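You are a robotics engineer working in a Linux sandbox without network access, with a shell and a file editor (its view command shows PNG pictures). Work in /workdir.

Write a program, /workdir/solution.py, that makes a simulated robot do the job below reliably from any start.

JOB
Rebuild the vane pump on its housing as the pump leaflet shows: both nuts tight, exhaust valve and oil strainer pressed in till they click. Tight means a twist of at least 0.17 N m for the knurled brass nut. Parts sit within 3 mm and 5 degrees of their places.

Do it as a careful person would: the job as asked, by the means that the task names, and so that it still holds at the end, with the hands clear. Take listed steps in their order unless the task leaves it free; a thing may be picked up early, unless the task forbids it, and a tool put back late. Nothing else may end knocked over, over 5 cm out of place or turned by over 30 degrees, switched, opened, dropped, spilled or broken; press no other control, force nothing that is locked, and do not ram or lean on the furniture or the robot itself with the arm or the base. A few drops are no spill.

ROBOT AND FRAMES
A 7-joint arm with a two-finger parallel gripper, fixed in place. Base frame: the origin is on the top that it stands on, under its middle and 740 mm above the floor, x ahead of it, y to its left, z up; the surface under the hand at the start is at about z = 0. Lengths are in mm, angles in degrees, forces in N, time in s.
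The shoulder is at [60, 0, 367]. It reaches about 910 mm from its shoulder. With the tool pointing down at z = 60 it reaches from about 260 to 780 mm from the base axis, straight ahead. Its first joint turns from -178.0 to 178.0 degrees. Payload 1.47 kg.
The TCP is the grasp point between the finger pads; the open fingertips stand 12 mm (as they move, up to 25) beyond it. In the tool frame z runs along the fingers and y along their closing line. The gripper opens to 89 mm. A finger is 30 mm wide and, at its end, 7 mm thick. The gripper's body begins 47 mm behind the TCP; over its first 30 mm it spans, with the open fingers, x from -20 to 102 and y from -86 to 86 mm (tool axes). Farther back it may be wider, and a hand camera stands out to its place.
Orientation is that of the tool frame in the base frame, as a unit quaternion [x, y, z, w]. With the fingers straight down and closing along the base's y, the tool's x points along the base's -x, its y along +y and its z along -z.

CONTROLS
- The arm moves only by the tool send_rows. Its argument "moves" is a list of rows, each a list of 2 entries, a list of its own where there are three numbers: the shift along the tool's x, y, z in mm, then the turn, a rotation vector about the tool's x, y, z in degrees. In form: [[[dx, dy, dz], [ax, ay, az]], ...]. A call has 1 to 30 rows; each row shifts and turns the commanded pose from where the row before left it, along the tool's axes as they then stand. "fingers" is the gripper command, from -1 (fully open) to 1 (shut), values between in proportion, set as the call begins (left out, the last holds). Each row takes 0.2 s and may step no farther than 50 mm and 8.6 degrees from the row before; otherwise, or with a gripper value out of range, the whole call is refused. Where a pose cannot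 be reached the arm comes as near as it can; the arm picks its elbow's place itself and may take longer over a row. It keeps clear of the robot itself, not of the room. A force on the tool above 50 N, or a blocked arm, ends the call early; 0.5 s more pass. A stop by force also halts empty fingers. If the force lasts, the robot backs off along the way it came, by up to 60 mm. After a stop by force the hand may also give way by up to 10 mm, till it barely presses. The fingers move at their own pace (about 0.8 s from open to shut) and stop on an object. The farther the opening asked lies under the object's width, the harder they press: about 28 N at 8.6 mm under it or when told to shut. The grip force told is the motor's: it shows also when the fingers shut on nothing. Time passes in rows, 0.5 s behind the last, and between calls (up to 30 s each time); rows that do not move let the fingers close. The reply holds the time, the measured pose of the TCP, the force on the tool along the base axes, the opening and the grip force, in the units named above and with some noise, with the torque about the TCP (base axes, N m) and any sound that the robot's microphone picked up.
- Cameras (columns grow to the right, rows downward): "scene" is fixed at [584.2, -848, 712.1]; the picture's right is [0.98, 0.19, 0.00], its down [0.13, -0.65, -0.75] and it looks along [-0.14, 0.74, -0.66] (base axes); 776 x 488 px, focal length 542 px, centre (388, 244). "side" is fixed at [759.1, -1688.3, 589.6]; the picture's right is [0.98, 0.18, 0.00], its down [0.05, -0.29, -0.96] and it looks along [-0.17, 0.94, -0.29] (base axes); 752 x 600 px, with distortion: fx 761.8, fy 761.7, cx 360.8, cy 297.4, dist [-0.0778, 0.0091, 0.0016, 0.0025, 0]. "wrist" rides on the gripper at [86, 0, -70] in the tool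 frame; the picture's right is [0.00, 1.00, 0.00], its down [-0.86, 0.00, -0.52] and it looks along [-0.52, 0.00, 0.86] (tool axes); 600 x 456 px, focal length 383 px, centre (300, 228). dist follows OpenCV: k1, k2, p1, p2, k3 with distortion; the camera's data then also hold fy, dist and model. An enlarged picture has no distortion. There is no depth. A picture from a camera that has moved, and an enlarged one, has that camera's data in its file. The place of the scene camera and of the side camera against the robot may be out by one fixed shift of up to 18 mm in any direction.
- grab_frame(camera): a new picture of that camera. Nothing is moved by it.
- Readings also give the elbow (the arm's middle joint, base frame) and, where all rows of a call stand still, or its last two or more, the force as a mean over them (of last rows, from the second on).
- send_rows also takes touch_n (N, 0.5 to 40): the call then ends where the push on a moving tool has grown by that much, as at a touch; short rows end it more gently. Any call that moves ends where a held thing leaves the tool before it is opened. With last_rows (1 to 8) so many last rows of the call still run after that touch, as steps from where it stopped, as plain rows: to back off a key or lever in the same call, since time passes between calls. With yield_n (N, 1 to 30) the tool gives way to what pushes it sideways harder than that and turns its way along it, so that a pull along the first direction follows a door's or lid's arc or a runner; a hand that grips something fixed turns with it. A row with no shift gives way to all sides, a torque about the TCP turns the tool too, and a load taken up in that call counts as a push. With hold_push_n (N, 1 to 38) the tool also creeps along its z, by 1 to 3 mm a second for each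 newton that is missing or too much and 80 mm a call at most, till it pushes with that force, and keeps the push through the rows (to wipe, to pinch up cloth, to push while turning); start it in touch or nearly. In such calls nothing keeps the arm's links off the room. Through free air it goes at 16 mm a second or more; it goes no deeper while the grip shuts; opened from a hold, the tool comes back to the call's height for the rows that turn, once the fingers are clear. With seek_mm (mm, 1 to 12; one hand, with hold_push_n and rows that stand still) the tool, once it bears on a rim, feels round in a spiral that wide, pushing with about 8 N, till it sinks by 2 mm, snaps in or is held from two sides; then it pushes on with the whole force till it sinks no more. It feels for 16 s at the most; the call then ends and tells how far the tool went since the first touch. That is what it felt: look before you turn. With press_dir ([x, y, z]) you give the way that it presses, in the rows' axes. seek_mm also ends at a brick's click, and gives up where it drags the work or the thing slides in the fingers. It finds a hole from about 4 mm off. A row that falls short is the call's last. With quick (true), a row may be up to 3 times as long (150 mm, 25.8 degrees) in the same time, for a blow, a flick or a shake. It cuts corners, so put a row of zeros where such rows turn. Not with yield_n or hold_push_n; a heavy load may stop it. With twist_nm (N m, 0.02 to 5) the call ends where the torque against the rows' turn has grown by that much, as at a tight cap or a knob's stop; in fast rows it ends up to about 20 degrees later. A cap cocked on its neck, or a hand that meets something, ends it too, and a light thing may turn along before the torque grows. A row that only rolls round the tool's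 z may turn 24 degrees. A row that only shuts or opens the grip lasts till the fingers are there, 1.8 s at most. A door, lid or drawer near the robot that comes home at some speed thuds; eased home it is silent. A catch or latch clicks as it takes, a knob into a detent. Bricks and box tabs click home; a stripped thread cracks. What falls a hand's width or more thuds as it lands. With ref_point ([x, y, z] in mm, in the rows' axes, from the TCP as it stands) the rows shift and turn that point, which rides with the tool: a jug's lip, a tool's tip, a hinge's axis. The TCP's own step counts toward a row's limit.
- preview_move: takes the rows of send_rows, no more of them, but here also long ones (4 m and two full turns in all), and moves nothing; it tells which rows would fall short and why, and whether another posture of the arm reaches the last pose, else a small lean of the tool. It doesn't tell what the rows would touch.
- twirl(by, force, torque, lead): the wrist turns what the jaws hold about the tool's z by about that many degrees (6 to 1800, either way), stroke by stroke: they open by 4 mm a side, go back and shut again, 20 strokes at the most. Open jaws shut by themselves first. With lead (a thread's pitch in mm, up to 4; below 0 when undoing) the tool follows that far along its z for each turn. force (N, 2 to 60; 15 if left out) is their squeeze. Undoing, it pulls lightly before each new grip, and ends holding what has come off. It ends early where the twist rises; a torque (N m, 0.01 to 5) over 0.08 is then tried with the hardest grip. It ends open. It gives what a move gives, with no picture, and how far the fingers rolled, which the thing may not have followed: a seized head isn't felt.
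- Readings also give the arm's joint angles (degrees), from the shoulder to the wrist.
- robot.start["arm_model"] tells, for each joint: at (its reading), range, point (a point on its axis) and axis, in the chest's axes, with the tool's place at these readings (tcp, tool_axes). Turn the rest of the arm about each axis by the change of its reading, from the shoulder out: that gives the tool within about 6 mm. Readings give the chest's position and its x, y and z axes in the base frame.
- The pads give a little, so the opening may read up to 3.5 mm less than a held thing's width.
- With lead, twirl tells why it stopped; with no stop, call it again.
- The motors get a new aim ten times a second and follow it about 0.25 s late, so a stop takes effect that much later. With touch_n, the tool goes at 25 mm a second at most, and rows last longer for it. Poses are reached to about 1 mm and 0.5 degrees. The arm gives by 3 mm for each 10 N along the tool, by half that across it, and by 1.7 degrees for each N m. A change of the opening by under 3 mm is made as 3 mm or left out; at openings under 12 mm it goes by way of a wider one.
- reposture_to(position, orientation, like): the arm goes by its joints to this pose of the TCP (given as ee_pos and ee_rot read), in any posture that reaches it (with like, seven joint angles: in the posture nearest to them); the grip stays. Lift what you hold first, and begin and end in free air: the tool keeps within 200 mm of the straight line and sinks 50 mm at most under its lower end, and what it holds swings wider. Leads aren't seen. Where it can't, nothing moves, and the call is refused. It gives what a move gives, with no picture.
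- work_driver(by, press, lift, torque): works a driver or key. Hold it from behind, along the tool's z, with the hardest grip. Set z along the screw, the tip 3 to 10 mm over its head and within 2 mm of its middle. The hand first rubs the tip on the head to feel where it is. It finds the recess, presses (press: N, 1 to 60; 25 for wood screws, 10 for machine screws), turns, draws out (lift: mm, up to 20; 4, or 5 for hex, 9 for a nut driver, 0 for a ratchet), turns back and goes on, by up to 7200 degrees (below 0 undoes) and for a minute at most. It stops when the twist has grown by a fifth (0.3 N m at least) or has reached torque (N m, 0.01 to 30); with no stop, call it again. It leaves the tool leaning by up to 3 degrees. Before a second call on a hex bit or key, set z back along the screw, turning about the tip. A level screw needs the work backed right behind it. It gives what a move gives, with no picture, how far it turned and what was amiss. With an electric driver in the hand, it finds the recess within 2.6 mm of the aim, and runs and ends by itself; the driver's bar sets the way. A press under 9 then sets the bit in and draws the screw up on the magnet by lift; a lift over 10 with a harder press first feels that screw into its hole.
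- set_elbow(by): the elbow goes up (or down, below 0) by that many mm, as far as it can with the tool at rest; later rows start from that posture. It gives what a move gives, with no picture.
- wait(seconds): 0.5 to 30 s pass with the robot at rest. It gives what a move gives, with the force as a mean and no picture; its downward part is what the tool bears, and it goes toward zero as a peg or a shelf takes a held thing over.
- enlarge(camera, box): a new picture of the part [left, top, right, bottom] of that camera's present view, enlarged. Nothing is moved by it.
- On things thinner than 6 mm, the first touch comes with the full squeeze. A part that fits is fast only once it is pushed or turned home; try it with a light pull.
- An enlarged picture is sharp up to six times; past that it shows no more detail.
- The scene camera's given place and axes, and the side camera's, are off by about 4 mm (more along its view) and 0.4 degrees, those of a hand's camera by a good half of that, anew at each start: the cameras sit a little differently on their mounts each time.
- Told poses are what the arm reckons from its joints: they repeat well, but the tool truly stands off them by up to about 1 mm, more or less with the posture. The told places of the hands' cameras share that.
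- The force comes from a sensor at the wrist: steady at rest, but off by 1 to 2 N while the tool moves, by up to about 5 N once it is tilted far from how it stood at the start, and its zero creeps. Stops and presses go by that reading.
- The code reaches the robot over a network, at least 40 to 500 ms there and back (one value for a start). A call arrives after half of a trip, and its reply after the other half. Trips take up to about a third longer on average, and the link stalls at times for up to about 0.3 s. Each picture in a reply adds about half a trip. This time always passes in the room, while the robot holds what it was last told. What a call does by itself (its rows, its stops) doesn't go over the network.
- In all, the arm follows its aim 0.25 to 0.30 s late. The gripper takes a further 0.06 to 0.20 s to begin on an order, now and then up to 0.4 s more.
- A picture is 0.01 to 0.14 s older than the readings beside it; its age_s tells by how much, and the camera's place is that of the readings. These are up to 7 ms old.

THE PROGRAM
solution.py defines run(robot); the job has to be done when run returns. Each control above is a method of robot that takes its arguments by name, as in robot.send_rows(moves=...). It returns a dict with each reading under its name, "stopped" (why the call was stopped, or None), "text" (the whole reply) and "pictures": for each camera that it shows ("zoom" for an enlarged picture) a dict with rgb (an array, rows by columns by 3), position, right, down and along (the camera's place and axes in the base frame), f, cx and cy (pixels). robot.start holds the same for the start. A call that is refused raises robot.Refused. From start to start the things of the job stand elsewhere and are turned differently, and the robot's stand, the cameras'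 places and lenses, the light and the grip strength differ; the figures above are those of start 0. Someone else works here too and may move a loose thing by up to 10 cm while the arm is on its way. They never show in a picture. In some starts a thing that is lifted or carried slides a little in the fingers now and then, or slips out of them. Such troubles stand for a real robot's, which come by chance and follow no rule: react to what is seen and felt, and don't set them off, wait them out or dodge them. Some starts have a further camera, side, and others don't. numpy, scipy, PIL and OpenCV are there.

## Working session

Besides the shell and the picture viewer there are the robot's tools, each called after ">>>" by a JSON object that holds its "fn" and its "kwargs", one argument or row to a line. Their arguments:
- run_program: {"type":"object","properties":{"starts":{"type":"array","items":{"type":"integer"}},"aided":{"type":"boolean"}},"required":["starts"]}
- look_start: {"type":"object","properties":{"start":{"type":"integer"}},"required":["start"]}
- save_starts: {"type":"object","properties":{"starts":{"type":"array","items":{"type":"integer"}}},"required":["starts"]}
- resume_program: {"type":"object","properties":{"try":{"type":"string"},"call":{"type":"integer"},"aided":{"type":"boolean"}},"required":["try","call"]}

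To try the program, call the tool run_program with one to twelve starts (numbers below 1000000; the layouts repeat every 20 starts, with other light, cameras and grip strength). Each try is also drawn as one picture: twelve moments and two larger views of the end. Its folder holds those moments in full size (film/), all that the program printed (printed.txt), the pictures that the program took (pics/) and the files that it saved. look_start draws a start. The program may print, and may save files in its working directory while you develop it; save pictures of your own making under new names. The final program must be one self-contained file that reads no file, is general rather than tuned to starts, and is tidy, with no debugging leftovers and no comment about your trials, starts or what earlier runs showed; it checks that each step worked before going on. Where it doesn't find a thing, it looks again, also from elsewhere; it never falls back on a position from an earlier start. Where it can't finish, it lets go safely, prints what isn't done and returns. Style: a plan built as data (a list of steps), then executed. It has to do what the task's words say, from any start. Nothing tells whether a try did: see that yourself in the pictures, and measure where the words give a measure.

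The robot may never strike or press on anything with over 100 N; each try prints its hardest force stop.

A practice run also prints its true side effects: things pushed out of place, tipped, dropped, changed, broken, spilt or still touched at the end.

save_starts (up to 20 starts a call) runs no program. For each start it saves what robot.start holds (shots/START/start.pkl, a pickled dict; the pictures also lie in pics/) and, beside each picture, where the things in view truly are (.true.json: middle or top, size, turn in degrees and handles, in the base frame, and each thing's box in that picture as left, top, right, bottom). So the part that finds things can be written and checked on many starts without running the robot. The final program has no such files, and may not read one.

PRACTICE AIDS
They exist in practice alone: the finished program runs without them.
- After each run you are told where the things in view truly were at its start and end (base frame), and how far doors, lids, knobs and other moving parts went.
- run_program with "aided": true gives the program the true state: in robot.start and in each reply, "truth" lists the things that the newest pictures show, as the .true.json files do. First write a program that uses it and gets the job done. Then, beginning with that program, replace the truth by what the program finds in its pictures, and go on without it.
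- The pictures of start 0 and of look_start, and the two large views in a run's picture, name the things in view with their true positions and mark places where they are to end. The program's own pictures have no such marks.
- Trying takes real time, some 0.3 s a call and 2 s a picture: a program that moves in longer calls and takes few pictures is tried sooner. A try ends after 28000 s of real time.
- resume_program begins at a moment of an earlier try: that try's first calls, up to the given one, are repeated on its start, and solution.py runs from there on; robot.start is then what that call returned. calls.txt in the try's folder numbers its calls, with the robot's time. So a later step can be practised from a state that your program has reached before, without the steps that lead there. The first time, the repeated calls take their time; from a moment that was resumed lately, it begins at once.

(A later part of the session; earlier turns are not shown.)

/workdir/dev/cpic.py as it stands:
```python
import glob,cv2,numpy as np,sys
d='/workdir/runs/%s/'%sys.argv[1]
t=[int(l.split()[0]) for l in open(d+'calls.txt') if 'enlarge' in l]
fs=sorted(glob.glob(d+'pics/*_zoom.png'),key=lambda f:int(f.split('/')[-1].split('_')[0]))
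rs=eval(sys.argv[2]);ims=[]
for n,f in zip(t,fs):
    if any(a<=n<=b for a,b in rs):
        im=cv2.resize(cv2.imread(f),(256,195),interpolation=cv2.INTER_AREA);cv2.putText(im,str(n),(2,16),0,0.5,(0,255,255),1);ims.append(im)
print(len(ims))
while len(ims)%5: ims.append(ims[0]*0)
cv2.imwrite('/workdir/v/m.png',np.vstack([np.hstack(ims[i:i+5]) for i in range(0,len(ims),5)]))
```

>>> {"fn": "run_program", "kwargs": {
  "starts": [196,202,203,204,205,206,207,208,209,210,211,212]
}}

```text
start 196: the program ran to its end; ended at 1280 s after 535 calls; force stops 0; side effects: none; picture: runs/052_start196/film.png
truly, at the start (base frame, mm): orange shaft seal middle [509.0, -233.0, 23.0], turned -44.0 degrees; tall slotted rotor middle [169.0, 107.0, 13.0], turned -124.0 degrees; tall stator ring middle [240.0, 7.0, 13.0], turned 141.0 degrees; tall brown vane middle [539.0, -181.0, 25.0], turned 46.0 degrees; tall brown vane middle [568.0, -209.0, 25.0], turned 46.0 degrees; short slotted rotor middle [346.0, 335.0, 8.0], turned 12.0 degrees; short stator ring middle [319.0, 122.0, 8.0], turned 128.0 degrees; short green vane middle [551.0, -43.0, 8.0], turned -47.0 degrees; short green vane middle [493.0, -327.0, 8.0], turned -75.0 degrees; flat middle plate middle [772.0, -225.0, 15.0], turned -49.0 degrees; black end cover middle [634.0, -115.0, 11.0], turned -37.0 degrees; small steel washer middle [560.0, -282.0, 21.0], turned -44.0 degrees; small steel washer middle [603.0, -323.0, 21.0], turned -44.0 degrees; knurled brass nut middle [350.0, 7.0, 8.0], turned 137.0 degrees; knurled brass nut middle [563.0, 6.0, 8.0], turned -147.0 degrees; red exhaust valve middle [304.0, -170.0, 9.0], turned -148.0 degrees
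truly, at the end (base frame, mm): orange shaft seal middle [432.0, -78.0, 31.0], turned -37.0 degrees; tall slotted rotor middle [432.0, -78.0, 47.0], turned -45.0 degrees; tall stator ring middle [434.0, -75.0, 47.0], turned -45.0 degrees; tall brown vane middle [417.0, -63.0, 47.0], turned -45.0 degrees; tall brown vane middle [446.0, -93.0, 47.0], turned -45.0 degrees; short slotted rotor middle [431.0, -78.0, 74.0], turned -45.0 degrees; short stator ring middle [434.0, -75.0, 74.0], turned -45.0 degrees; short green vane middle [417.0, -63.0, 74.0], turned -45.0 degrees; short green vane middle [445.0, -91.0, 74.0], turned -45.0 degrees; flat middle plate middle [434.0, -75.0, 63.0], turned -45.0 degrees; black end cover middle [433.0, -75.0, 93.0], turned -45.0 degrees; small steel washer middle [386.0, -52.0, 91.0], turned -32.0 degrees; small steel washer middle [457.0, -124.0, 91.0], turned -47.0 degrees; knurled brass nut middle [386.0, -52.0, 99.0], turned 161.0 degrees; knurled brass nut middle [457.0, -123.0, 99.0], turned -60.0 degrees; red exhaust valve middle [433.0, -46.0, 95.0], turned 100.0 degrees
Trying again: the tall ring lies otherwise than it seemed.
The pump is rebuilt.

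start 202: the program ran to its end; ended at 1393 s after 554 calls; force stops 0; side effects: none; picture: runs/052_start202/film.png
truly, at the start (base frame, mm): orange shaft seal middle [570.0, 192.0, 23.0], turned -3.0 degrees; tall slotted rotor middle [323.0, 130.0, 13.0], turned 101.0 degrees; tall stator ring middle [258.0, 229.0, 13.0], turned -12.0 degrees; tall brown vane middle [558.0, 251.0, 25.0], turned 87.0 degrees; tall brown vane middle [598.0, 249.0, 25.0], turned 87.0 degrees; short slotted rotor middle [63.0, 382.0, 8.0], turned -87.0 degrees; short stator ring middle [235.0, 346.0, 8.0], turned 10.0 degrees; short green vane middle [837.0, 198.0, 8.0], turned 145.0 degrees; short green vane middle [480.0, 146.0, 8.0], turned -135.0 degrees; flat middle plate middle [720.0, 406.0, 15.0], turned -5.0 degrees; black end cover middle [572.0, 368.0, 11.0], turned 12.0 degrees; small steel washer middle [640.0, 189.0, 21.0], turned -3.0 degrees; small steel washer middle [700.0, 186.0, 21.0], turned -3.0 degrees; knurled brass nut middle [132.0, 245.0, 8.0], turned 172.0 degrees; knurled brass nut middle [123.0, 383.0, 8.0], turned 96.0 degrees; red exhaust valve middle [438.0, 71.0, 8.0], turned -98.0 degrees
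truly, at the end (base frame, mm): orange shaft seal middle [411.0, 250.0, 31.0], turned -6.0 degrees; tall slotted rotor middle [410.0, 250.0, 47.0], turned 0.0 degrees; tall stator ring middle [410.0, 254.0, 47.0], turned 0.0 degrees; tall brown vane middle [431.0, 250.0, 47.0], turned 0.0 degrees; tall brown vane middle [389.0, 250.0, 47.0], turned 0.0 degrees; short slotted rotor middle [410.0, 250.0, 74.0], turned 180.0 degrees; short stator ring middle [410.0, 254.0, 74.0], turned 0.0 degrees; short green vane middle [430.0, 250.0, 74.0], turned -180.0 degrees; short green vane middle [389.0, 250.0, 74.0], turned -1.0 degrees; flat middle plate middle [410.0, 254.0, 63.0], turned 0.0 degrees; black end cover middle [410.0, 254.0, 93.0], turned 0.0 degrees; small steel washer middle [460.0, 236.0, 91.0], turned 1.0 degrees; small steel washer middle [361.0, 236.0, 91.0], turned 24.0 degrees; knurled brass nut middle [460.0, 236.0, 99.0], turned 92.0 degrees; knurled brass nut middle [360.0, 236.0, 99.0], turned 38.0 degrees; red exhaust valve middle [389.0, 274.0, 95.0], turned -36.0 degrees
Trying again: the tall rotor is not where it was seen.
Trying again: the arm stopped short (stopped in row 8: the held thing left the tool; the commanded pose is now the measured one).
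The pump is rebuilt.

start 203: the program ran to its end; ended at 1480 s after 671 calls; force stops 0; side effects: none; picture: runs/052_start203/film.png
truly, at the start (base frame, mm): orange shaft seal middle [489.0, -235.0, 23.0], turned -61.0 degrees; tall slotted rotor middle [181.0, 72.0, 13.0], turned 110.0 degrees; tall stator ring middle [267.0, -111.0, 13.0], turned -160.0 degrees; tall brown vane middle [532.0, -193.0, 25.0], turned 29.0 degrees; tall brown vane middle [552.0, -228.0, 25.0], turned 29.0 degrees; short slotted rotor middle [328.0, 274.0, 8.0], turned -40.0 degrees; short stator ring middle [390.0, 142.0, 8.0], turned -58.0 degrees; short green vane middle [360.0, -193.0, 8.0], turned -22.0 degrees; short green vane middle [530.0, 31.0, 8.0], turned -6.0 degrees; flat middle plate middle [731.0, -202.0, 15.0], turned -33.0 degrees; black end cover middle [627.0, -92.0, 11.0], turned -34.0 degrees; small steel washer middle [523.0, -296.0, 21.0], turned -61.0 degrees; small steel washer middle [553.0, -348.0, 21.0], turned -61.0 degrees; knurled brass nut middle [376.0, 24.0, 8.0], turned -48.0 degrees; knurled brass nut middle [475.0, 73.0, 8.0], turned -31.0 degrees; red exhaust valve middle [341.0, -3.0, 9.0], turned 103.0 degrees
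truly, at the end (base frame, mm): orange shaft seal middle [432.0, -78.0, 31.0], turned -45.0 degrees; tall slotted rotor middle [431.0, -78.0, 47.0], turned 135.0 degrees; tall stator ring middle [435.0, -75.0, 47.0], turned -45.0 degrees; tall brown vane middle [445.0, -93.0, 47.0], turned -47.0 degrees; tall brown vane middle [417.0, -63.0, 47.0], turned -45.0 degrees; short slotted rotor middle [432.0, -78.0, 74.0], turned -45.0 degrees; short stator ring middle [434.0, -75.0, 74.0], turned -45.0 degrees; short green vane middle [418.0, -64.0, 74.0], turned -46.0 degrees; short green vane middle [446.0, -92.0, 74.0], turned -45.0 degrees; flat middle plate middle [434.0, -75.0, 63.0], turned -45.0 degrees; black end cover middle [434.0, -75.0, 93.0], turned -45.0 degrees; small steel washer middle [386.0, -52.0, 91.0], turned -44.0 degrees; small steel washer middle [457.0, -123.0, 91.0], turned -32.0 degrees; knurled brass nut middle [457.0, -123.0, 99.0], turned -143.0 degrees; knurled brass nut middle [386.0, -52.0, 99.0], turned -74.0 degrees; red exhaust valve middle [433.0, -46.0, 95.0], turned 36.0 degrees
Trying again: the tall rotor lies otherwise than it seemed.
Trying again: the oil strainer has left the fingers.
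Trying again: the exhaust valve does not click.
The pump is rebuilt.

start 204: the program ran to its end; ended at 1503 s after 591 calls; force stops 0; side effects: none; picture: runs/052_start204/film.png
truly, at the start (base frame, mm): orange shaft seal middle [484.0, -302.0, 23.0], turned -53.0 degrees; tall slotted rotor middle [182.0, 154.0, 13.0], turned -146.0 degrees; tall stator ring middle [283.0, 276.0, 13.0], turned 138.0 degrees; tall brown vane middle [521.0, -255.0, 25.0], turned 37.0 degrees; tall brown vane middle [545.0, -287.0, 25.0], turned 37.0 degrees; short slotted rotor middle [252.0, -118.0, 8.0], turned 149.0 degrees; short stator ring middle [267.0, 43.0, 8.0], turned 51.0 degrees; short green vane middle [705.0, -134.0, 8.0], turned 45.0 degrees; short green vane middle [347.0, -141.0, 16.0], turned 106.0 degrees; flat middle plate middle [687.0, -268.0, 15.0], turned -52.0 degrees; black end cover middle [574.0, -129.0, 11.0], turned -53.0 degrees; small steel washer middle [526.0, -358.0, 21.0], turned -53.0 degrees; small steel washer middle [562.0, -406.0, 21.0], turned -53.0 degrees; knurled brass nut middle [159.0, -109.0, 8.0], turned 63.0 degrees; knurled brass nut middle [502.0, -61.0, 8.0], turned 153.0 degrees; red exhaust valve middle [774.0, -123.0, 8.0], turned -45.0 degrees
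truly, at the end (base frame, mm): orange shaft seal middle [396.0, -113.0, 31.0], turned -56.0 degrees; tall slotted rotor middle [396.0, -113.0, 47.0], turned 135.0 degrees; tall stator ring middle [399.0, -110.0, 47.0], turned -45.0 degrees; tall brown vane middle [381.0, -98.0, 47.0], turned -44.0 degrees; tall brown vane middle [411.0, -128.0, 47.0], turned -45.0 degrees; short slotted rotor middle [396.0, -113.0, 74.0], turned 135.0 degrees; short stator ring middle [398.0, -110.0, 74.0], turned -45.0 degrees; short green vane middle [410.0, -127.0, 74.0], turned -44.0 degrees; short green vane middle [382.0, -99.0, 74.0], turned -45.0 degrees; flat middle plate middle [399.0, -110.0, 63.0], turned -45.0 degrees; black end cover middle [399.0, -110.0, 93.0], turned -45.0 degrees; small steel washer middle [421.0, -158.0, 91.0], turned -45.0 degrees; small steel washer middle [351.0, -88.0, 91.0], turned -28.0 degrees; knurled brass nut middle [421.0, -158.0, 99.0], turned 17.0 degrees; knurled brass nut middle [351.0, -88.0, 99.0], turned 128.0 degrees; red exhaust valve middle [398.0, -81.0, 95.0], turned 81.0 degrees
The pump is rebuilt.

start 205: the program ran to its end; ended at 1475 s after 608 calls; force stops 0; side effects: none; picture: runs/052_start205/film.png
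truly, at the start (base frame, mm): orange shaft seal middle [489.0, -218.0, 23.0], turned -48.0 degrees; tall slotted rotor middle [223.0, 220.0, 13.0], turned -134.0 degrees; tall stator ring middle [223.0, -2.0, 13.0], turned -157.0 degrees; tall brown vane middle [522.0, -168.0, 25.0], turned 42.0 degrees; tall brown vane middle [549.0, -198.0, 25.0], turned 42.0 degrees; short slotted rotor middle [299.0, -144.0, 8.0], turned -116.0 degrees; short stator ring middle [385.0, 70.0, 8.0], turned 38.0 degrees; short green vane middle [509.0, 25.0, 8.0], turned -69.0 degrees; short green vane middle [414.0, -9.0, 16.0], turned 114.0 degrees; flat middle plate middle [735.0, -220.0, 15.0], turned -45.0 degrees; black end cover middle [627.0, -127.0, 11.0], turned -49.0 degrees; small steel washer middle [537.0, -270.0, 21.0], turned -48.0 degrees; small steel washer middle [577.0, -314.0, 21.0], turned -48.0 degrees; knurled brass nut middle [440.0, -296.0, 8.0], turned -53.0 degrees; knurled brass nut middle [521.0, -33.0, 8.0], turned -62.0 degrees; red exhaust valve middle [845.0, -71.0, 8.0], turned -179.0 degrees
truly, at the end (base frame, mm): orange shaft seal middle [432.0, -78.0, 31.0], turned -46.0 degrees; tall slotted rotor middle [431.0, -77.0, 47.0], turned 135.0 degrees; tall stator ring middle [434.0, -75.0, 47.0], turned -45.0 degrees; tall brown vane middle [446.0, -92.0, 47.0], turned 135.0 degrees; tall brown vane middle [416.0, -63.0, 47.0], turned -45.0 degrees; short slotted rotor middle [432.0, -78.0, 74.0], turned -45.0 degrees; short stator ring middle [434.0, -75.0, 74.0], turned -45.0 degrees; short green vane middle [418.0, -63.0, 74.0], turned -45.0 degrees; flat middle plate middle [434.0, -75.0, 63.0], turned -45.0 degrees; black end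 cover middle [434.0, -75.0, 93.0], turned -45.0 degrees; small steel washer middle [457.0, -123.0, 91.0], turned -38.0 degrees; small steel washer middle [387.0, -52.0, 91.0], turned -40.0 degrees; knurled brass nut middle [457.0, -123.0, 99.0], turned -40.0 degrees; knurled brass nut middle [386.0, -52.0, 99.0], turned -134.0 degrees; red exhaust valve middle [433.0, -46.0, 95.0], turned -83.0 degrees; white oil strainer middle [463.0, -75.0, 99.0], turned 1.0 degrees
Trying again: the tall ring lies otherwise than it seemed.
Trying again: the fingers did not close on the green vane as they should.
The pump is rebuilt.

start 206: the program ran to its end; ended at 2270 s after 1080 calls; force stops 0; side effects: none; picture: runs/052_start206/film.png
truly, at the start (base frame, mm): orange shaft seal middle [442.0, 197.0, 23.0], turned 0.0 degrees; tall slotted rotor middle [58.0, 336.0, 13.0], turned -6.0 degrees; tall stator ring middle [183.0, 155.0, 13.0], turned -104.0 degrees; tall brown vane middle [428.0, 255.0, 25.0], turned 90.0 degrees; tall brown vane middle [468.0, 255.0, 25.0], turned 90.0 degrees; short slotted rotor middle [52.0, 253.0, 8.0], turned 134.0 degrees; short stator ring middle [173.0, 336.0, 8.0], turned 91.0 degrees; short green vane middle [315.0, 366.0, 8.0], turned -112.0 degrees; short green vane middle [336.0, 120.0, 8.0], turned 158.0 degrees; flat middle plate middle [636.0, 441.0, 15.0], turned -8.0 degrees; black end cover middle [482.0, 344.0, 11.0], turned 4.0 degrees; small steel washer middle [512.0, 197.0, 21.0], turned 0.0 degrees; small steel washer middle [572.0, 196.0, 21.0], turned 0.0 degrees; knurled brass nut middle [399.0, 100.0, 8.0], turned -58.0 degrees; knurled brass nut middle [383.0, 364.0, 8.0],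 turned 38.0 degrees; red exhaust valve middle [579.0, 130.0, 8.0], turned -73.0 degrees
truly, at the end (base frame, mm): orange shaft seal middle [310.0, 250.0, 31.0], turned -32.0 degrees; tall slotted rotor middle [310.0, 250.0, 47.0], turned 0.0 degrees; tall stator ring middle [310.0, 254.0, 47.0], turned 0.0 degrees; tall brown vane middle [331.0, 251.0, 47.0], turned -180.0 degrees; tall brown vane middle [290.0, 250.0, 47.0], turned 0.0 degrees; short slotted rotor middle [310.0, 250.0, 74.0], turned 1.0 degrees; short stator ring middle [310.0, 254.0, 74.0], turned 0.0 degrees; short green vane middle [329.0, 250.0, 74.0], turned 1.0 degrees; short green vane middle [289.0, 249.0, 74.0], turned -178.0 degrees; flat middle plate middle [311.0, 254.0, 63.0], turned 0.0 degrees; black end cover middle [309.0, 254.0, 93.0], turned 0.0 degrees; small steel washer middle [360.0, 236.0, 91.0], turned 28.0 degrees; small steel washer middle [260.0, 235.0, 91.0], turned 16.0 degrees; knurled brass nut middle [360.0, 236.0, 99.0], turned -41.0 degrees; knurled brass nut middle [260.0, 236.0, 99.0], turned 21.0 degrees; red exhaust valve middle [288.0, 274.0, 95.0], turned 145.0 degrees
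Trying again: the arm stopped short (stopped in row 8: the held thing left the tool; the commanded pose is now the measured one).
Trying again: the tall ring has left the fingers.
Trying again: the brown vane has left the fingers.
Trying again: the brown vane lies otherwise than it seemed.
Trying again: the brown vane lies otherwise than it seemed.
Trying again: the brown vane lies otherwise than it seemed.
Trying again: there is no clear way for the arm.
Trying again: the arm stopped short (stopped in row 8: the held thing left the tool; the commanded pose is now the measured one).
Trying again: the fingers did not close on the green vane as they should.
Trying again: the hand cannot get at the green vane.
Trying again: there is no clear way for the arm.
Trying again: there is no clear way for the arm.
The pump is rebuilt.

start 207: the program ran to its end; ended at 1276 s after 598 calls; force stops 0; side effects: none; picture: runs/052_start207/film.png
truly, at the start (base frame, mm): orange shaft seal middle [141.0, -580.0, 23.0], turned -103.0 degrees; tall slotted rotor middle [45.0, -272.0, 13.0], turned 51.0 degrees; tall stator ring middle [240.0, -233.0, 13.0], turned 178.0 degrees; tall brown vane middle [201.0, -578.0, 25.0], turned -13.0 degrees; tall brown vane middle [192.0, -617.0, 25.0], turned -13.0 degrees; short slotted rotor middle [312.0, -110.0, 8.0], turned -83.0 degrees; short stator ring middle [468.0, -103.0, 8.0], turned -105.0 degrees; short green vane middle [321.0, -321.0, 8.0], turned 143.0 degrees; short green vane middle [334.0, -636.0, 8.0], turned 32.0 degrees; flat middle plate middle [320.0, -759.0, 15.0], turned -76.0 degrees; black end cover middle [308.0, -512.0, 11.0], turned 81.0 degrees; small steel washer middle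 [125.0, -648.0, 21.0], turned -103.0 degrees; small steel washer middle [111.0, -706.0, 21.0], turned -103.0 degrees; knurled brass nut middle [102.0, -364.0, 8.0], turned -121.0 degrees; knurled brass nut middle [84.0, -422.0, 8.0], turned -110.0 degrees; red exhaust valve middle [468.0, -697.0, 8.0], turned -110.0 degrees
truly, at the end (base frame, mm): orange shaft seal middle [200.0, -410.0, 31.0], turned -101.0 degrees; tall slotted rotor middle [200.0, -410.0, 47.0], turned 90.0 degrees; tall stator ring middle [204.0, -410.0, 47.0], turned -90.0 degrees; tall brown vane middle [200.0, -389.0, 47.0], turned -90.0 degrees; tall brown vane middle [201.0, -431.0, 47.0], turned -90.0 degrees; short slotted rotor middle [200.0, -410.0, 74.0], turned -91.0 degrees; short stator ring middle [204.0, -409.0, 74.0], turned -90.0 degrees; short green vane middle [200.0, -429.0, 74.0], turned 90.0 degrees; short green vane middle [201.0, -390.0, 74.0], turned 89.0 degrees; flat middle plate middle [204.0, -411.0, 63.0], turned -90.0 degrees; black end cover middle [204.0, -410.0, 93.0], turned -90.0 degrees; small steel washer middle [187.0, -459.0, 91.0], turned -98.0 degrees; small steel washer middle [186.0, -360.0, 91.0], turned -98.0 degrees; knurled brass nut middle [186.0, -360.0, 99.0], turned -55.0 degrees; knurled brass nut middle [111.0, -441.0, 8.0], turned -145.0 degrees; red exhaust valve middle [468.0, -697.0, 8.0], turned -110.0 degrees
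Trying again: the arm stopped short (stopped in row 8: the held thing left the tool; the commanded pose is now the measured one).
Trying again: the knurled nut is not where it was seen.
Trying again: the knurled nut is not where it was seen.
Trying again: the knurled nut is not where it was seen.
Trying again: the knurled nut is not where it was seen.
Trying again: the knurled nut is not where it was seen.
Trying again: the knurled nut is not where it was seen.
Trying again: the knurled nut is not where it was seen.
Trying again: the knurled nut is not where it was seen.
Trying again: the knurled nut is not where it was seen.
Trying again: the knurled nut is not where it was seen.
Trying again: the knurled nut is not where it was seen.
Trying again: the knurled nut is not where it was seen.
Giving up: the knurled nut could not be fitted.
Not done: knurled nut, oil strainer, exhaust valve.

start 208: the program ran to its end; ended at 1274 s after 518 calls; force stops 0; side effects: none; picture: runs/052_start208/film.png
truly, at the start (base frame, mm): orange shaft seal middle [542.0, 190.0, 23.0], turned 0.0 degrees; tall slotted rotor middle [184.0, 377.0, 13.0], turned 83.0 degrees; tall stator ring middle [278.0, 188.0, 13.0], turned 136.0 degrees; tall brown vane middle [527.0, 248.0, 25.0], turned 90.0 degrees; tall brown vane middle [567.0, 248.0, 25.0], turned 90.0 degrees; short slotted rotor middle [47.0, 274.0, 8.0], turned 149.0 degrees; short stator ring middle [316.0, 350.0, 8.0], turned 19.0 degrees; short green vane middle [481.0, 21.0, 8.0], turned 124.0 degrees; short green vane middle [484.0, 318.0, 8.0], turned -53.0 degrees; flat middle plate middle [770.0, 363.0, 15.0], turned -28.0 degrees; black end cover middle [579.0, 380.0, 11.0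], turned 10.0 degrees; small steel washer middle [612.0, 191.0, 21.0], turned 0.0 degrees; small steel washer middle [672.0, 191.0, 21.0], turned 0.0 degrees; knurled brass nut middle [468.0, 49.0, 8.0], turned 77.0 degrees; knurled brass nut middle [465.0, 155.0, 8.0], turned 43.0 degrees; red exhaust valve middle [641.0, 6.0, 8.0], turned 13.0 degrees
truly, at the end (base frame, mm): orange shaft seal middle [411.0, 250.0, 31.0], turned -5.0 degrees; tall slotted rotor middle [410.0, 250.0, 47.0], turned 0.0 degrees; tall stator ring middle [411.0, 254.0, 47.0], turned 0.0 degrees; tall brown vane middle [431.0, 250.0, 47.0], turned 0.0 degrees; tall brown vane middle [390.0, 250.0, 47.0], turned 2.0 degrees; short slotted rotor middle [410.0, 250.0, 74.0], turned 0.0 degrees; short stator ring middle [410.0, 254.0, 74.0], turned 0.0 degrees; short green vane middle [390.0, 250.0, 74.0], turned 0.0 degrees; short green vane middle [431.0, 250.0, 74.0], turned 1.0 degrees; flat middle plate middle [410.0, 254.0, 63.0], turned 0.0 degrees; black end cover middle [410.0, 254.0, 93.0], turned 0.0 degrees; small steel washer middle [360.0, 236.0, 91.0], turned 3.0 degrees; small steel washer middle [460.0, 236.0, 91.0], turned 1.0 degrees; knurled brass nut middle [460.0, 236.0, 99.0], turned 104.0 degrees; knurled brass nut middle [360.0, 236.0, 99.0], turned -12.0 degrees; red exhaust valve middle [389.0, 274.0, 95.0], turned 144.0 degrees
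The pump is rebuilt.

start 209: the program ran to its end; ended at 1985 s after 859 calls; force stops 0; side effects: none; picture: runs/052_start209/film.png
truly, at the start (base frame, mm): orange shaft seal middle [518.0, -245.0, 23.0], turned -43.0 degrees; tall slotted rotor middle [277.0, 128.0, 13.0], turned -137.0 degrees; tall stator ring middle [226.0, -38.0, 13.0], turned -36.0 degrees; tall brown vane middle [547.0, -193.0, 25.0], turned 47.0 degrees; tall brown vane middle [576.0, -220.0, 25.0], turned 47.0 degrees; short slotted rotor middle [370.0, 242.0, 8.0], turned 95.0 degrees; short stator ring middle [449.0, 59.0, 8.0], turned 0.0 degrees; short green vane middle [497.0, -40.0, 8.0], turned -48.0 degrees; short green vane middle [763.0, -129.0, 8.0], turned 177.0 degrees; flat middle plate middle [731.0, -226.0, 15.0], turned -56.0 degrees; black end cover middle [621.0, -82.0, 11.0], turned -38.0 degrees; small steel washer middle [570.0, -293.0, 21.0], turned -43.0 degrees; small steel washer middle [614.0, -334.0, 21.0], turned -43.0 degrees; knurled brass nut middle [303.0, -132.0, 8.0], turned -23.0 degrees; knurled brass nut middle [567.0, 24.0, 8.0], turned 126.0 degrees; red exhaust valve middle [388.0, -295.0, 8.0], turned -26.0 degrees
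truly, at the end (base frame, mm): orange shaft seal middle [432.0, -78.0, 31.0], turned -37.0 degrees; tall slotted rotor middle [431.0, -78.0, 47.0], turned 134.0 degrees; tall stator ring middle [434.0, -75.0, 47.0], turned -45.0 degrees; tall brown vane middle [417.0, -63.0, 47.0], turned -45.0 degrees; tall brown vane middle [445.0, -91.0, 47.0], turned -46.0 degrees; short slotted rotor middle [432.0, -78.0, 74.0], turned -45.0 degrees; short stator ring middle [435.0, -75.0, 74.0], turned -45.0 degrees; short green vane middle [446.0, -92.0, 74.0], turned 135.0 degrees; short green vane middle [418.0, -64.0, 74.0], turned -45.0 degrees; flat middle plate middle [434.0, -76.0, 63.0], turned -45.0 degrees; black end cover middle [434.0, -75.0, 93.0], turned -45.0 degrees; small steel washer middle [386.0, -53.0, 91.0], turned -39.0 degrees; small steel washer middle [457.0, -123.0, 91.0], turned -42.0 degrees; knurled brass nut middle [386.0, -52.0, 99.0], turned -23.0 degrees; knurled brass nut middle [457.0, -123.0, 99.0], turned -127.0 degrees; red exhaust valve middle [587.0, -51.0, 12.0], turned -81.0 degrees
Trying again: the exhaust valve does not enter its port.
Giving up: no exhaust valve is to be seen.
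Not done: exhaust valve.

start 210: the program ran to its end; ended at 903 s after 526 calls; force stops 0; side effects: none; picture: runs/052_start210/film.png
truly, at the start (base frame, mm): orange shaft seal middle [490.0, -222.0, 23.0], turned -46.0 degrees; tall slotted rotor middle [299.0, 16.0, 13.0], turned 12.0 degrees; tall stator ring middle [329.0, -252.0, 13.0], turned 9.0 degrees; tall brown vane middle [521.0, -171.0, 25.0], turned 44.0 degrees; tall brown vane middle [549.0, -200.0, 25.0], turned 44.0 degrees; short slotted rotor middle [287.0, 259.0, 8.0], turned 56.0 degrees; short stator ring middle [363.0, 126.0, 8.0], turned -40.0 degrees; short green vane middle [450.0, 81.0, 8.0], turned 34.0 degrees; short green vane middle [743.0, -342.0, 8.0], turned 135.0 degrees; flat middle plate middle [765.0, -259.0, 15.0], turned -29.0 degrees; black end cover middle [637.0, -116.0, 11.0], turned -44.0 degrees; small steel washer middle [538.0, -273.0, 21.0], turned -46.0 degrees; small steel washer middle [580.0, -316.0, 21.0], turned -46.0 degrees; knurled brass nut middle [525.0, -28.0, 8.0], turned 70.0 degrees; knurled brass nut middle [401.0, -166.0, 8.0], turned 51.0 degrees; red exhaust valve middle [470.0, -430.0, 8.0], turned -90.0 degrees
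truly, at the end (base frame, mm): orange shaft seal middle [432.0, -78.0, 31.0], turned -63.0 degrees; tall slotted rotor middle [432.0, -77.0, 47.0], turned -45.0 degrees; tall stator ring middle [435.0, -75.0, 47.0], turned -45.0 degrees; tall brown vane middle [417.0, -63.0, 47.0], turned -44.0 degrees; tall brown vane middle [446.0, -92.0, 47.0], turned 134.0 degrees; short slotted rotor middle [432.0, -77.0, 74.0], turned -45.0 degrees; short stator ring middle [435.0, -75.0, 74.0], turned -45.0 degrees; short green vane middle [418.0, -63.0, 74.0], turned 135.0 degrees; short green vane middle [738.0, -158.0, 3.0], turned 110.0 degrees; flat middle plate middle [434.0, -75.0, 63.0], turned -45.0 degrees; black end cover middle [694.0, -128.0, 11.0], turned -35.0 degrees; small steel washer middle [538.0, -273.0, 21.0], turned -46.0 degrees; small steel washer middle [580.0, -316.0, 21.0], turned -46.0 degrees; knurled brass nut middle [525.0, -28.0, 8.0], turned 70.0 degrees; knurled brass nut middle [401.0, -166.0, 8.0], turned 51.0 degrees; red exhaust valve middle [470.0, -430.0, 8.0], turned -90.0 degrees
Trying again: the green vane has left the fingers.
Trying again: the fingers met something beside the green vane.
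Trying again: the fingers met something beside the green vane.
Trying again: the fingers met something beside the green vane.
Trying again: the fingers met something beside the green vane.
Trying again: the fingers met something beside the green vane.
Trying again: the green vane is not where it was seen.
Trying again: the fingers met something beside the green vane.
Trying again: the fingers met something beside the green vane.
Trying again: the fingers met something beside the green vane.
Trying again: the fingers met something beside the green vane.
Trying again: the fingers met something beside the green vane.
Trying again: the fingers met something beside the green vane.
Giving up: the green vane could not be fitted.
Not done: green vane, end cover, washer, washer, knurled nut, knurled nut, oil strainer, exhaust valve.

start 211: the program ran to its end; ended at 1451 s after 562 calls; force stops 0; side effects: none; picture: runs/052_start211/film.png
truly, at the start (base frame, mm): orange shaft seal middle [556.0, 197.0, 23.0], turned 0.0 degrees; tall slotted rotor middle [179.0, 161.0, 13.0], turned 16.0 degrees; tall stator ring middle [338.0, 106.0, 13.0], turned -94.0 degrees; tall brown vane middle [541.0, 255.0, 25.0], turned 90.0 degrees; tall brown vane middle [581.0, 255.0, 25.0], turned 90.0 degrees; short slotted rotor middle [72.0, 299.0, 8.0], turned 180.0 degrees; short stator ring middle [336.0, 363.0, 8.0], turned 36.0 degrees; short green vane middle [473.0, 102.0, 8.0], turned -53.0 degrees; short green vane middle [664.0, 123.0, 8.0], turned -87.0 degrees; flat middle plate middle [712.0, 390.0, 15.0], turned 15.0 degrees; black end cover middle [558.0, 376.0, 11.0], turned -3.0 degrees; small steel washer middle [626.0, 197.0, 21.0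], turned 0.0 degrees; small steel washer middle [686.0, 197.0, 21.0], turned 0.0 degrees; knurled brass nut middle [181.0, 264.0, 8.0], turned 58.0 degrees; knurled brass nut middle [460.0, 371.0, 8.0], turned 75.0 degrees; red exhaust valve middle [517.0, 104.0, 9.0], turned 133.0 degrees
truly, at the end (base frame, mm): orange shaft seal middle [411.0, 250.0, 31.0], turned 7.0 degrees; tall slotted rotor middle [410.0, 249.0, 47.0], turned 0.0 degrees; tall stator ring middle [410.0, 254.0, 47.0], turned 0.0 degrees; tall brown vane middle [389.0, 249.0, 47.0], turned 1.0 degrees; tall brown vane middle [431.0, 249.0, 47.0], turned 0.0 degrees; short slotted rotor middle [411.0, 250.0, 74.0], turned 180.0 degrees; short stator ring middle [410.0, 254.0, 74.0], turned 0.0 degrees; short green vane middle [390.0, 250.0, 74.0], turned 0.0 degrees; short green vane middle [431.0, 250.0, 74.0], turned 180.0 degrees; flat middle plate middle [411.0, 253.0, 63.0], turned 0.0 degrees; black end cover middle [411.0, 254.0, 93.0], turned 0.0 degrees; small steel washer middle [460.0, 236.0, 91.0], turned -2.0 degrees; small steel washer middle [360.0, 236.0, 91.0], turned 19.0 degrees; knurled brass nut middle [360.0, 236.0, 99.0], turned -12.0 degrees; knurled brass nut middle [460.0, 236.0, 99.0], turned 39.0 degrees; red exhaust valve middle [390.0, 274.0, 95.0], turned 127.0 degrees
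Trying again: the tall ring lies otherwise than it seemed.
The pump is rebuilt.

start 212: the program ran to its end; ended at 1571 s after 666 calls; force stops 0; side effects: none; picture: runs/052_start212/film.png
truly, at the start (base frame, mm): orange shaft seal middle [596.0, 16.0, 23.0], turned -14.0 degrees; tall slotted rotor middle [167.0, 124.0, 13.0], turned -7.0 degrees; tall stator ring middle [276.0, -48.0, 13.0], turned 37.0 degrees; tall brown vane middle [596.0, 76.0, 25.0], turned 76.0 degrees; tall brown vane middle [634.0, 66.0, 25.0], turned 76.0 degrees; short slotted rotor middle [165.0, 210.0, 8.0], turned 19.0 degrees; short stator ring middle [57.0, 280.0, 8.0], turned -101.0 degrees; short green vane middle [375.0, -28.0, 8.0], turned 92.0 degrees; short green vane middle [398.0, 2.0, 8.0], turned -160.0 degrees; flat middle plate middle [724.0, 196.0, 15.0], turned -8.0 degrees; black end cover middle [556.0, 228.0, 11.0], turned 2.0 degrees; small steel washer middle [664.0, -1.0, 21.0], turned -14.0 degrees; small steel washer middle [723.0, -15.0, 21.0], turned -14.0 degrees; knurled brass nut middle [234.0, 181.0, 8.0], turned 171.0 degrees; knurled brass nut middle [302.0, 173.0, 8.0], turned -46.0 degrees; red exhaust valve middle [516.0, 50.0, 9.0], turned 140.0 degrees
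truly, at the end (base frame, mm): orange shaft seal middle [411.0, 100.0, 31.0], turned 2.0 degrees; tall slotted rotor middle [410.0, 100.0, 47.0], turned 0.0 degrees; tall stator ring middle [410.0, 104.0, 47.0], turned 0.0 degrees; tall brown vane middle [389.0, 99.0, 47.0], turned 0.0 degrees; tall brown vane middle [431.0, 100.0, 47.0], turned 1.0 degrees; short slotted rotor middle [410.0, 100.0, 74.0], turned -1.0 degrees; short stator ring middle [410.0, 104.0, 74.0], turned 0.0 degrees; short green vane middle [430.0, 100.0, 74.0], turned -1.0 degrees; short green vane middle [391.0, 101.0, 74.0], turned 180.0 degrees; flat middle plate middle [410.0, 104.0, 63.0], turned 0.0 degrees; black end cover middle [410.0, 104.0, 93.0], turned 0.0 degrees; small steel washer middle [360.0, 86.0, 91.0], turned -12.0 degrees; small steel washer middle [460.0, 86.0, 91.0], turned -12.0 degrees; knurled brass nut middle [460.0, 86.0, 99.0], turned 128.0 degrees; knurled brass nut middle [360.0, 86.0, 99.0], turned -59.0 degrees; red exhaust valve middle [389.0, 124.0, 95.0], turned 146.0 degrees
Trying again: there is no clear way for the arm.
Trying again: the arm stopped short (stopped in row 7: the held thing left the tool; the commanded pose is now the measured one).
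Trying again: the green vane has left the fingers.
Trying again: the arm stopped short (stopped in row 7: the held thing left the tool; the commanded pose is now the measured one).
The pump is rebuilt.
```

```bash
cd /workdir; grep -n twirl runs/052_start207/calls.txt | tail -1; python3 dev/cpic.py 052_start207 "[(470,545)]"
```

```text
416:416 900.4 s twirl
21
```

View /workdir/v/m.png

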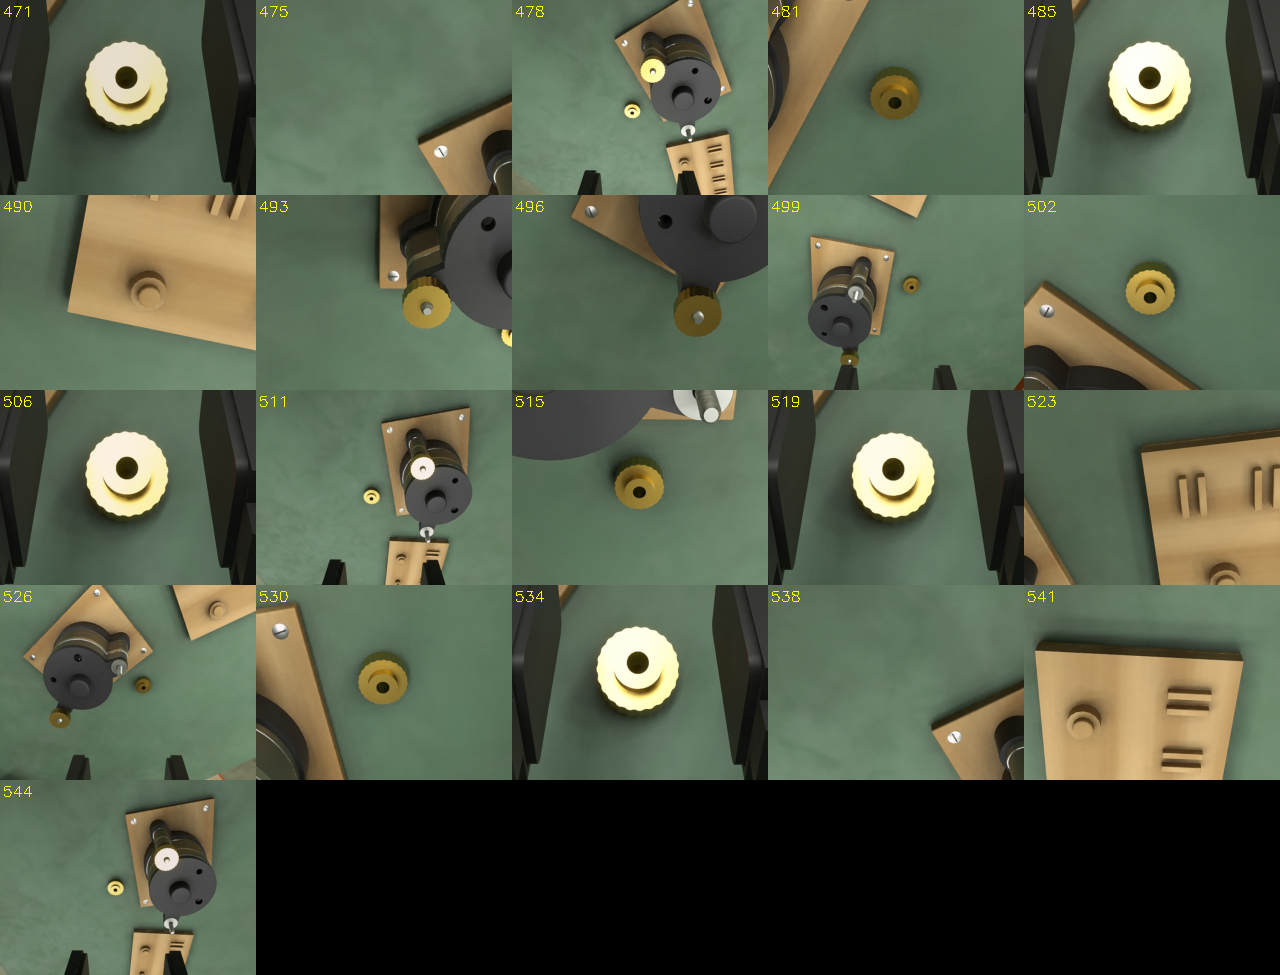

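```bash
cd /workdir && for d in runs/052_*; do stat -c '%y %n' $d/printed.txt | cut -c12-19,36-; done
```

```text
06:30:21 runs/052_start196/printed.txt
06:33:16 runs/052_start202/printed.txt
06:37:03 runs/052_start203/printed.txt
06:33:13 runs/052_start204/printed.txt
06:33:04 runs/052_start205/printed.txt
06:45:08 runs/052_start206/printed.txt
06:29:03 runs/052_start207/printed.txt
06:31:21 runs/052_start208/printed.txt
06:38:56 runs/052_start209/printed.txt
06:19:03 runs/052_start210/printed.txt
06:32:35 runs/052_start211/printed.txt
06:34:03 runs/052_start212/printed.txt
```

>>> {"fn": "save_starts", "kwargs": {
  "starts": [5000]
}}

```text
shots/5000: start.pkl, pics/000_scene.true.json, pics/000_wrist.true.json, pics/000_side.true.json
```

```bash
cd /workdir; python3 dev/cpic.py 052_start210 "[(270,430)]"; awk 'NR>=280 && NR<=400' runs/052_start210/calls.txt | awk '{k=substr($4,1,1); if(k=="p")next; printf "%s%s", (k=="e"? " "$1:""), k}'
```

```text
32
s 281es 284egss 289essssssssssss 303es 306egss 311essss 317es 320egs 324essss 330es 333egss 338esssssss 347esr 351es 354egss 359essss 365es 368egss 373esssssss 382es 385egss 390essss 396es 399eg
```

View /workdir/v/m.png

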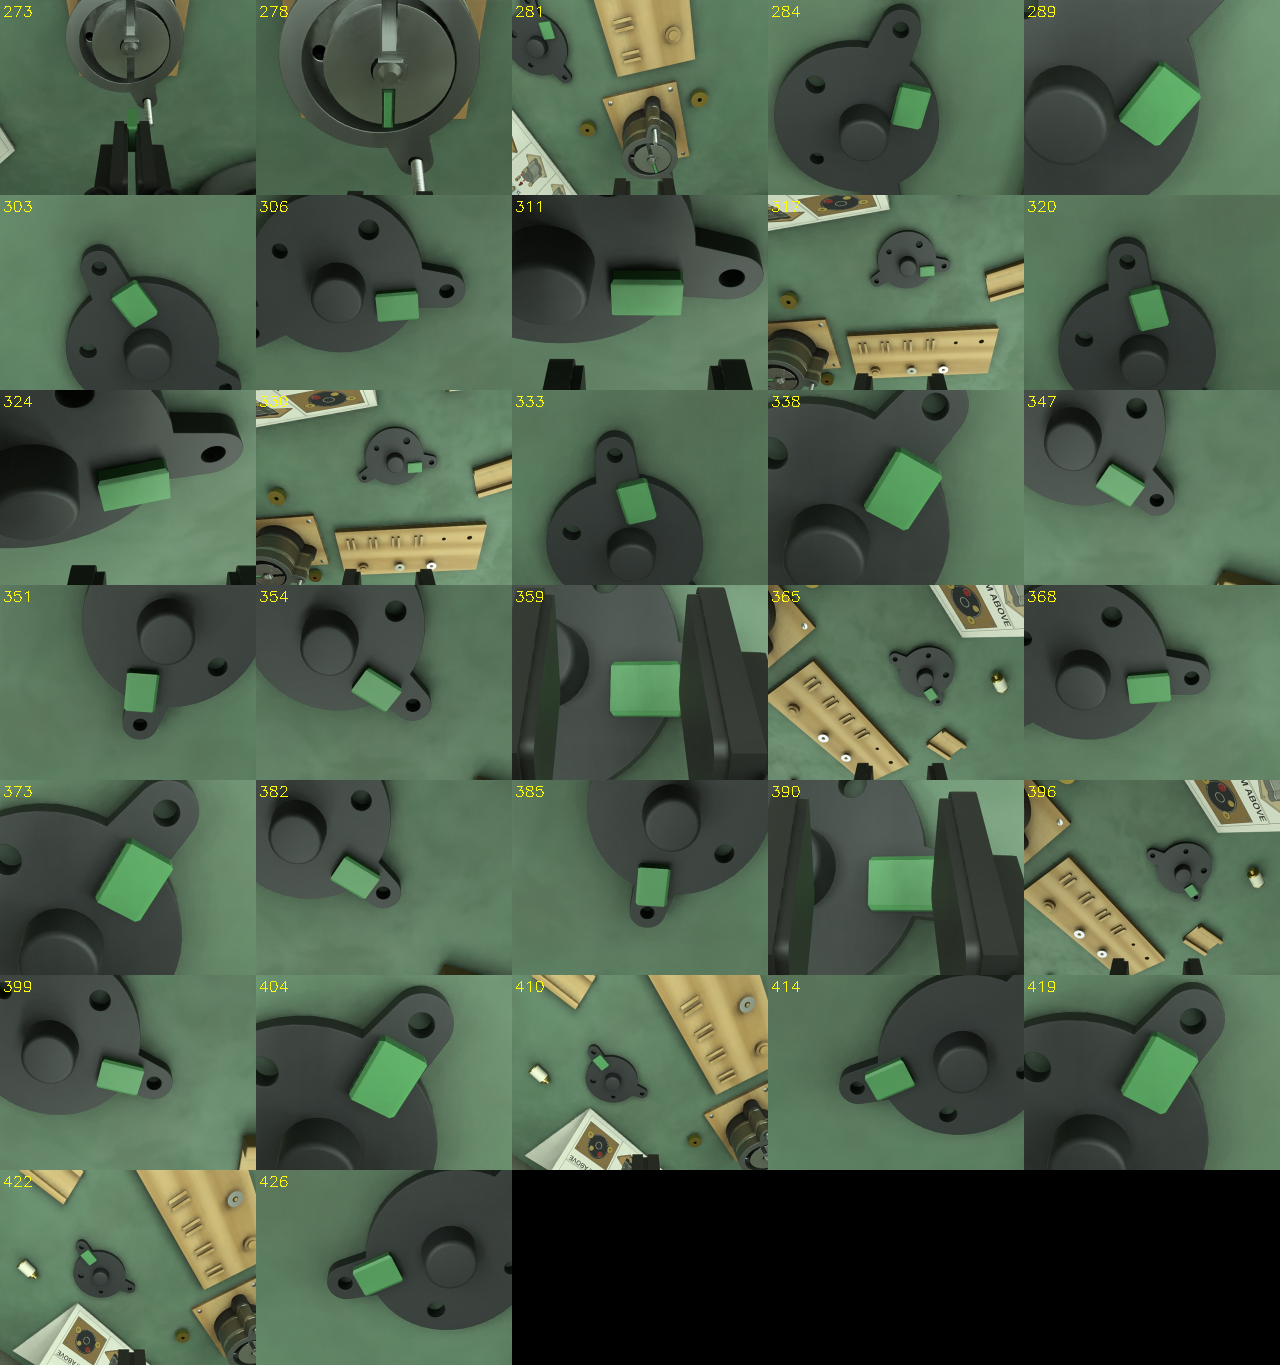

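```bash
cd /workdir; t=$(grep twirl runs/052_start209/calls.txt | tail -1 | cut -d' ' -f1); echo $t; awk -v t=$t 'NR>=t && NR<=t+150' runs/052_start209/calls.txt | awk '{k=substr($4,1,1); if(k=="p")next; printf "%s%s", (k=="e"? " "$1"@"int($2):""), k}'; python3 dev/cpic.py 052_start209 "[($t+25,$t+135)]"
```

```text
373
ts 375@1083esr 379@1089ess 383@1097esssss 390@1114esssssssssssssssssssrsssssssssss 423@1168es 426@1171egssr 432@1184esssssr 440@1202esssss 447@1215es 450@1220ess 454@1229esssssr 462@1246esssssssssr 474@1264esssssssssss 487@1284essssssssssssssgs 505@1309esssss 512@1323e 513@1323es 516@1327es 519@1333es 522@1338e11
```

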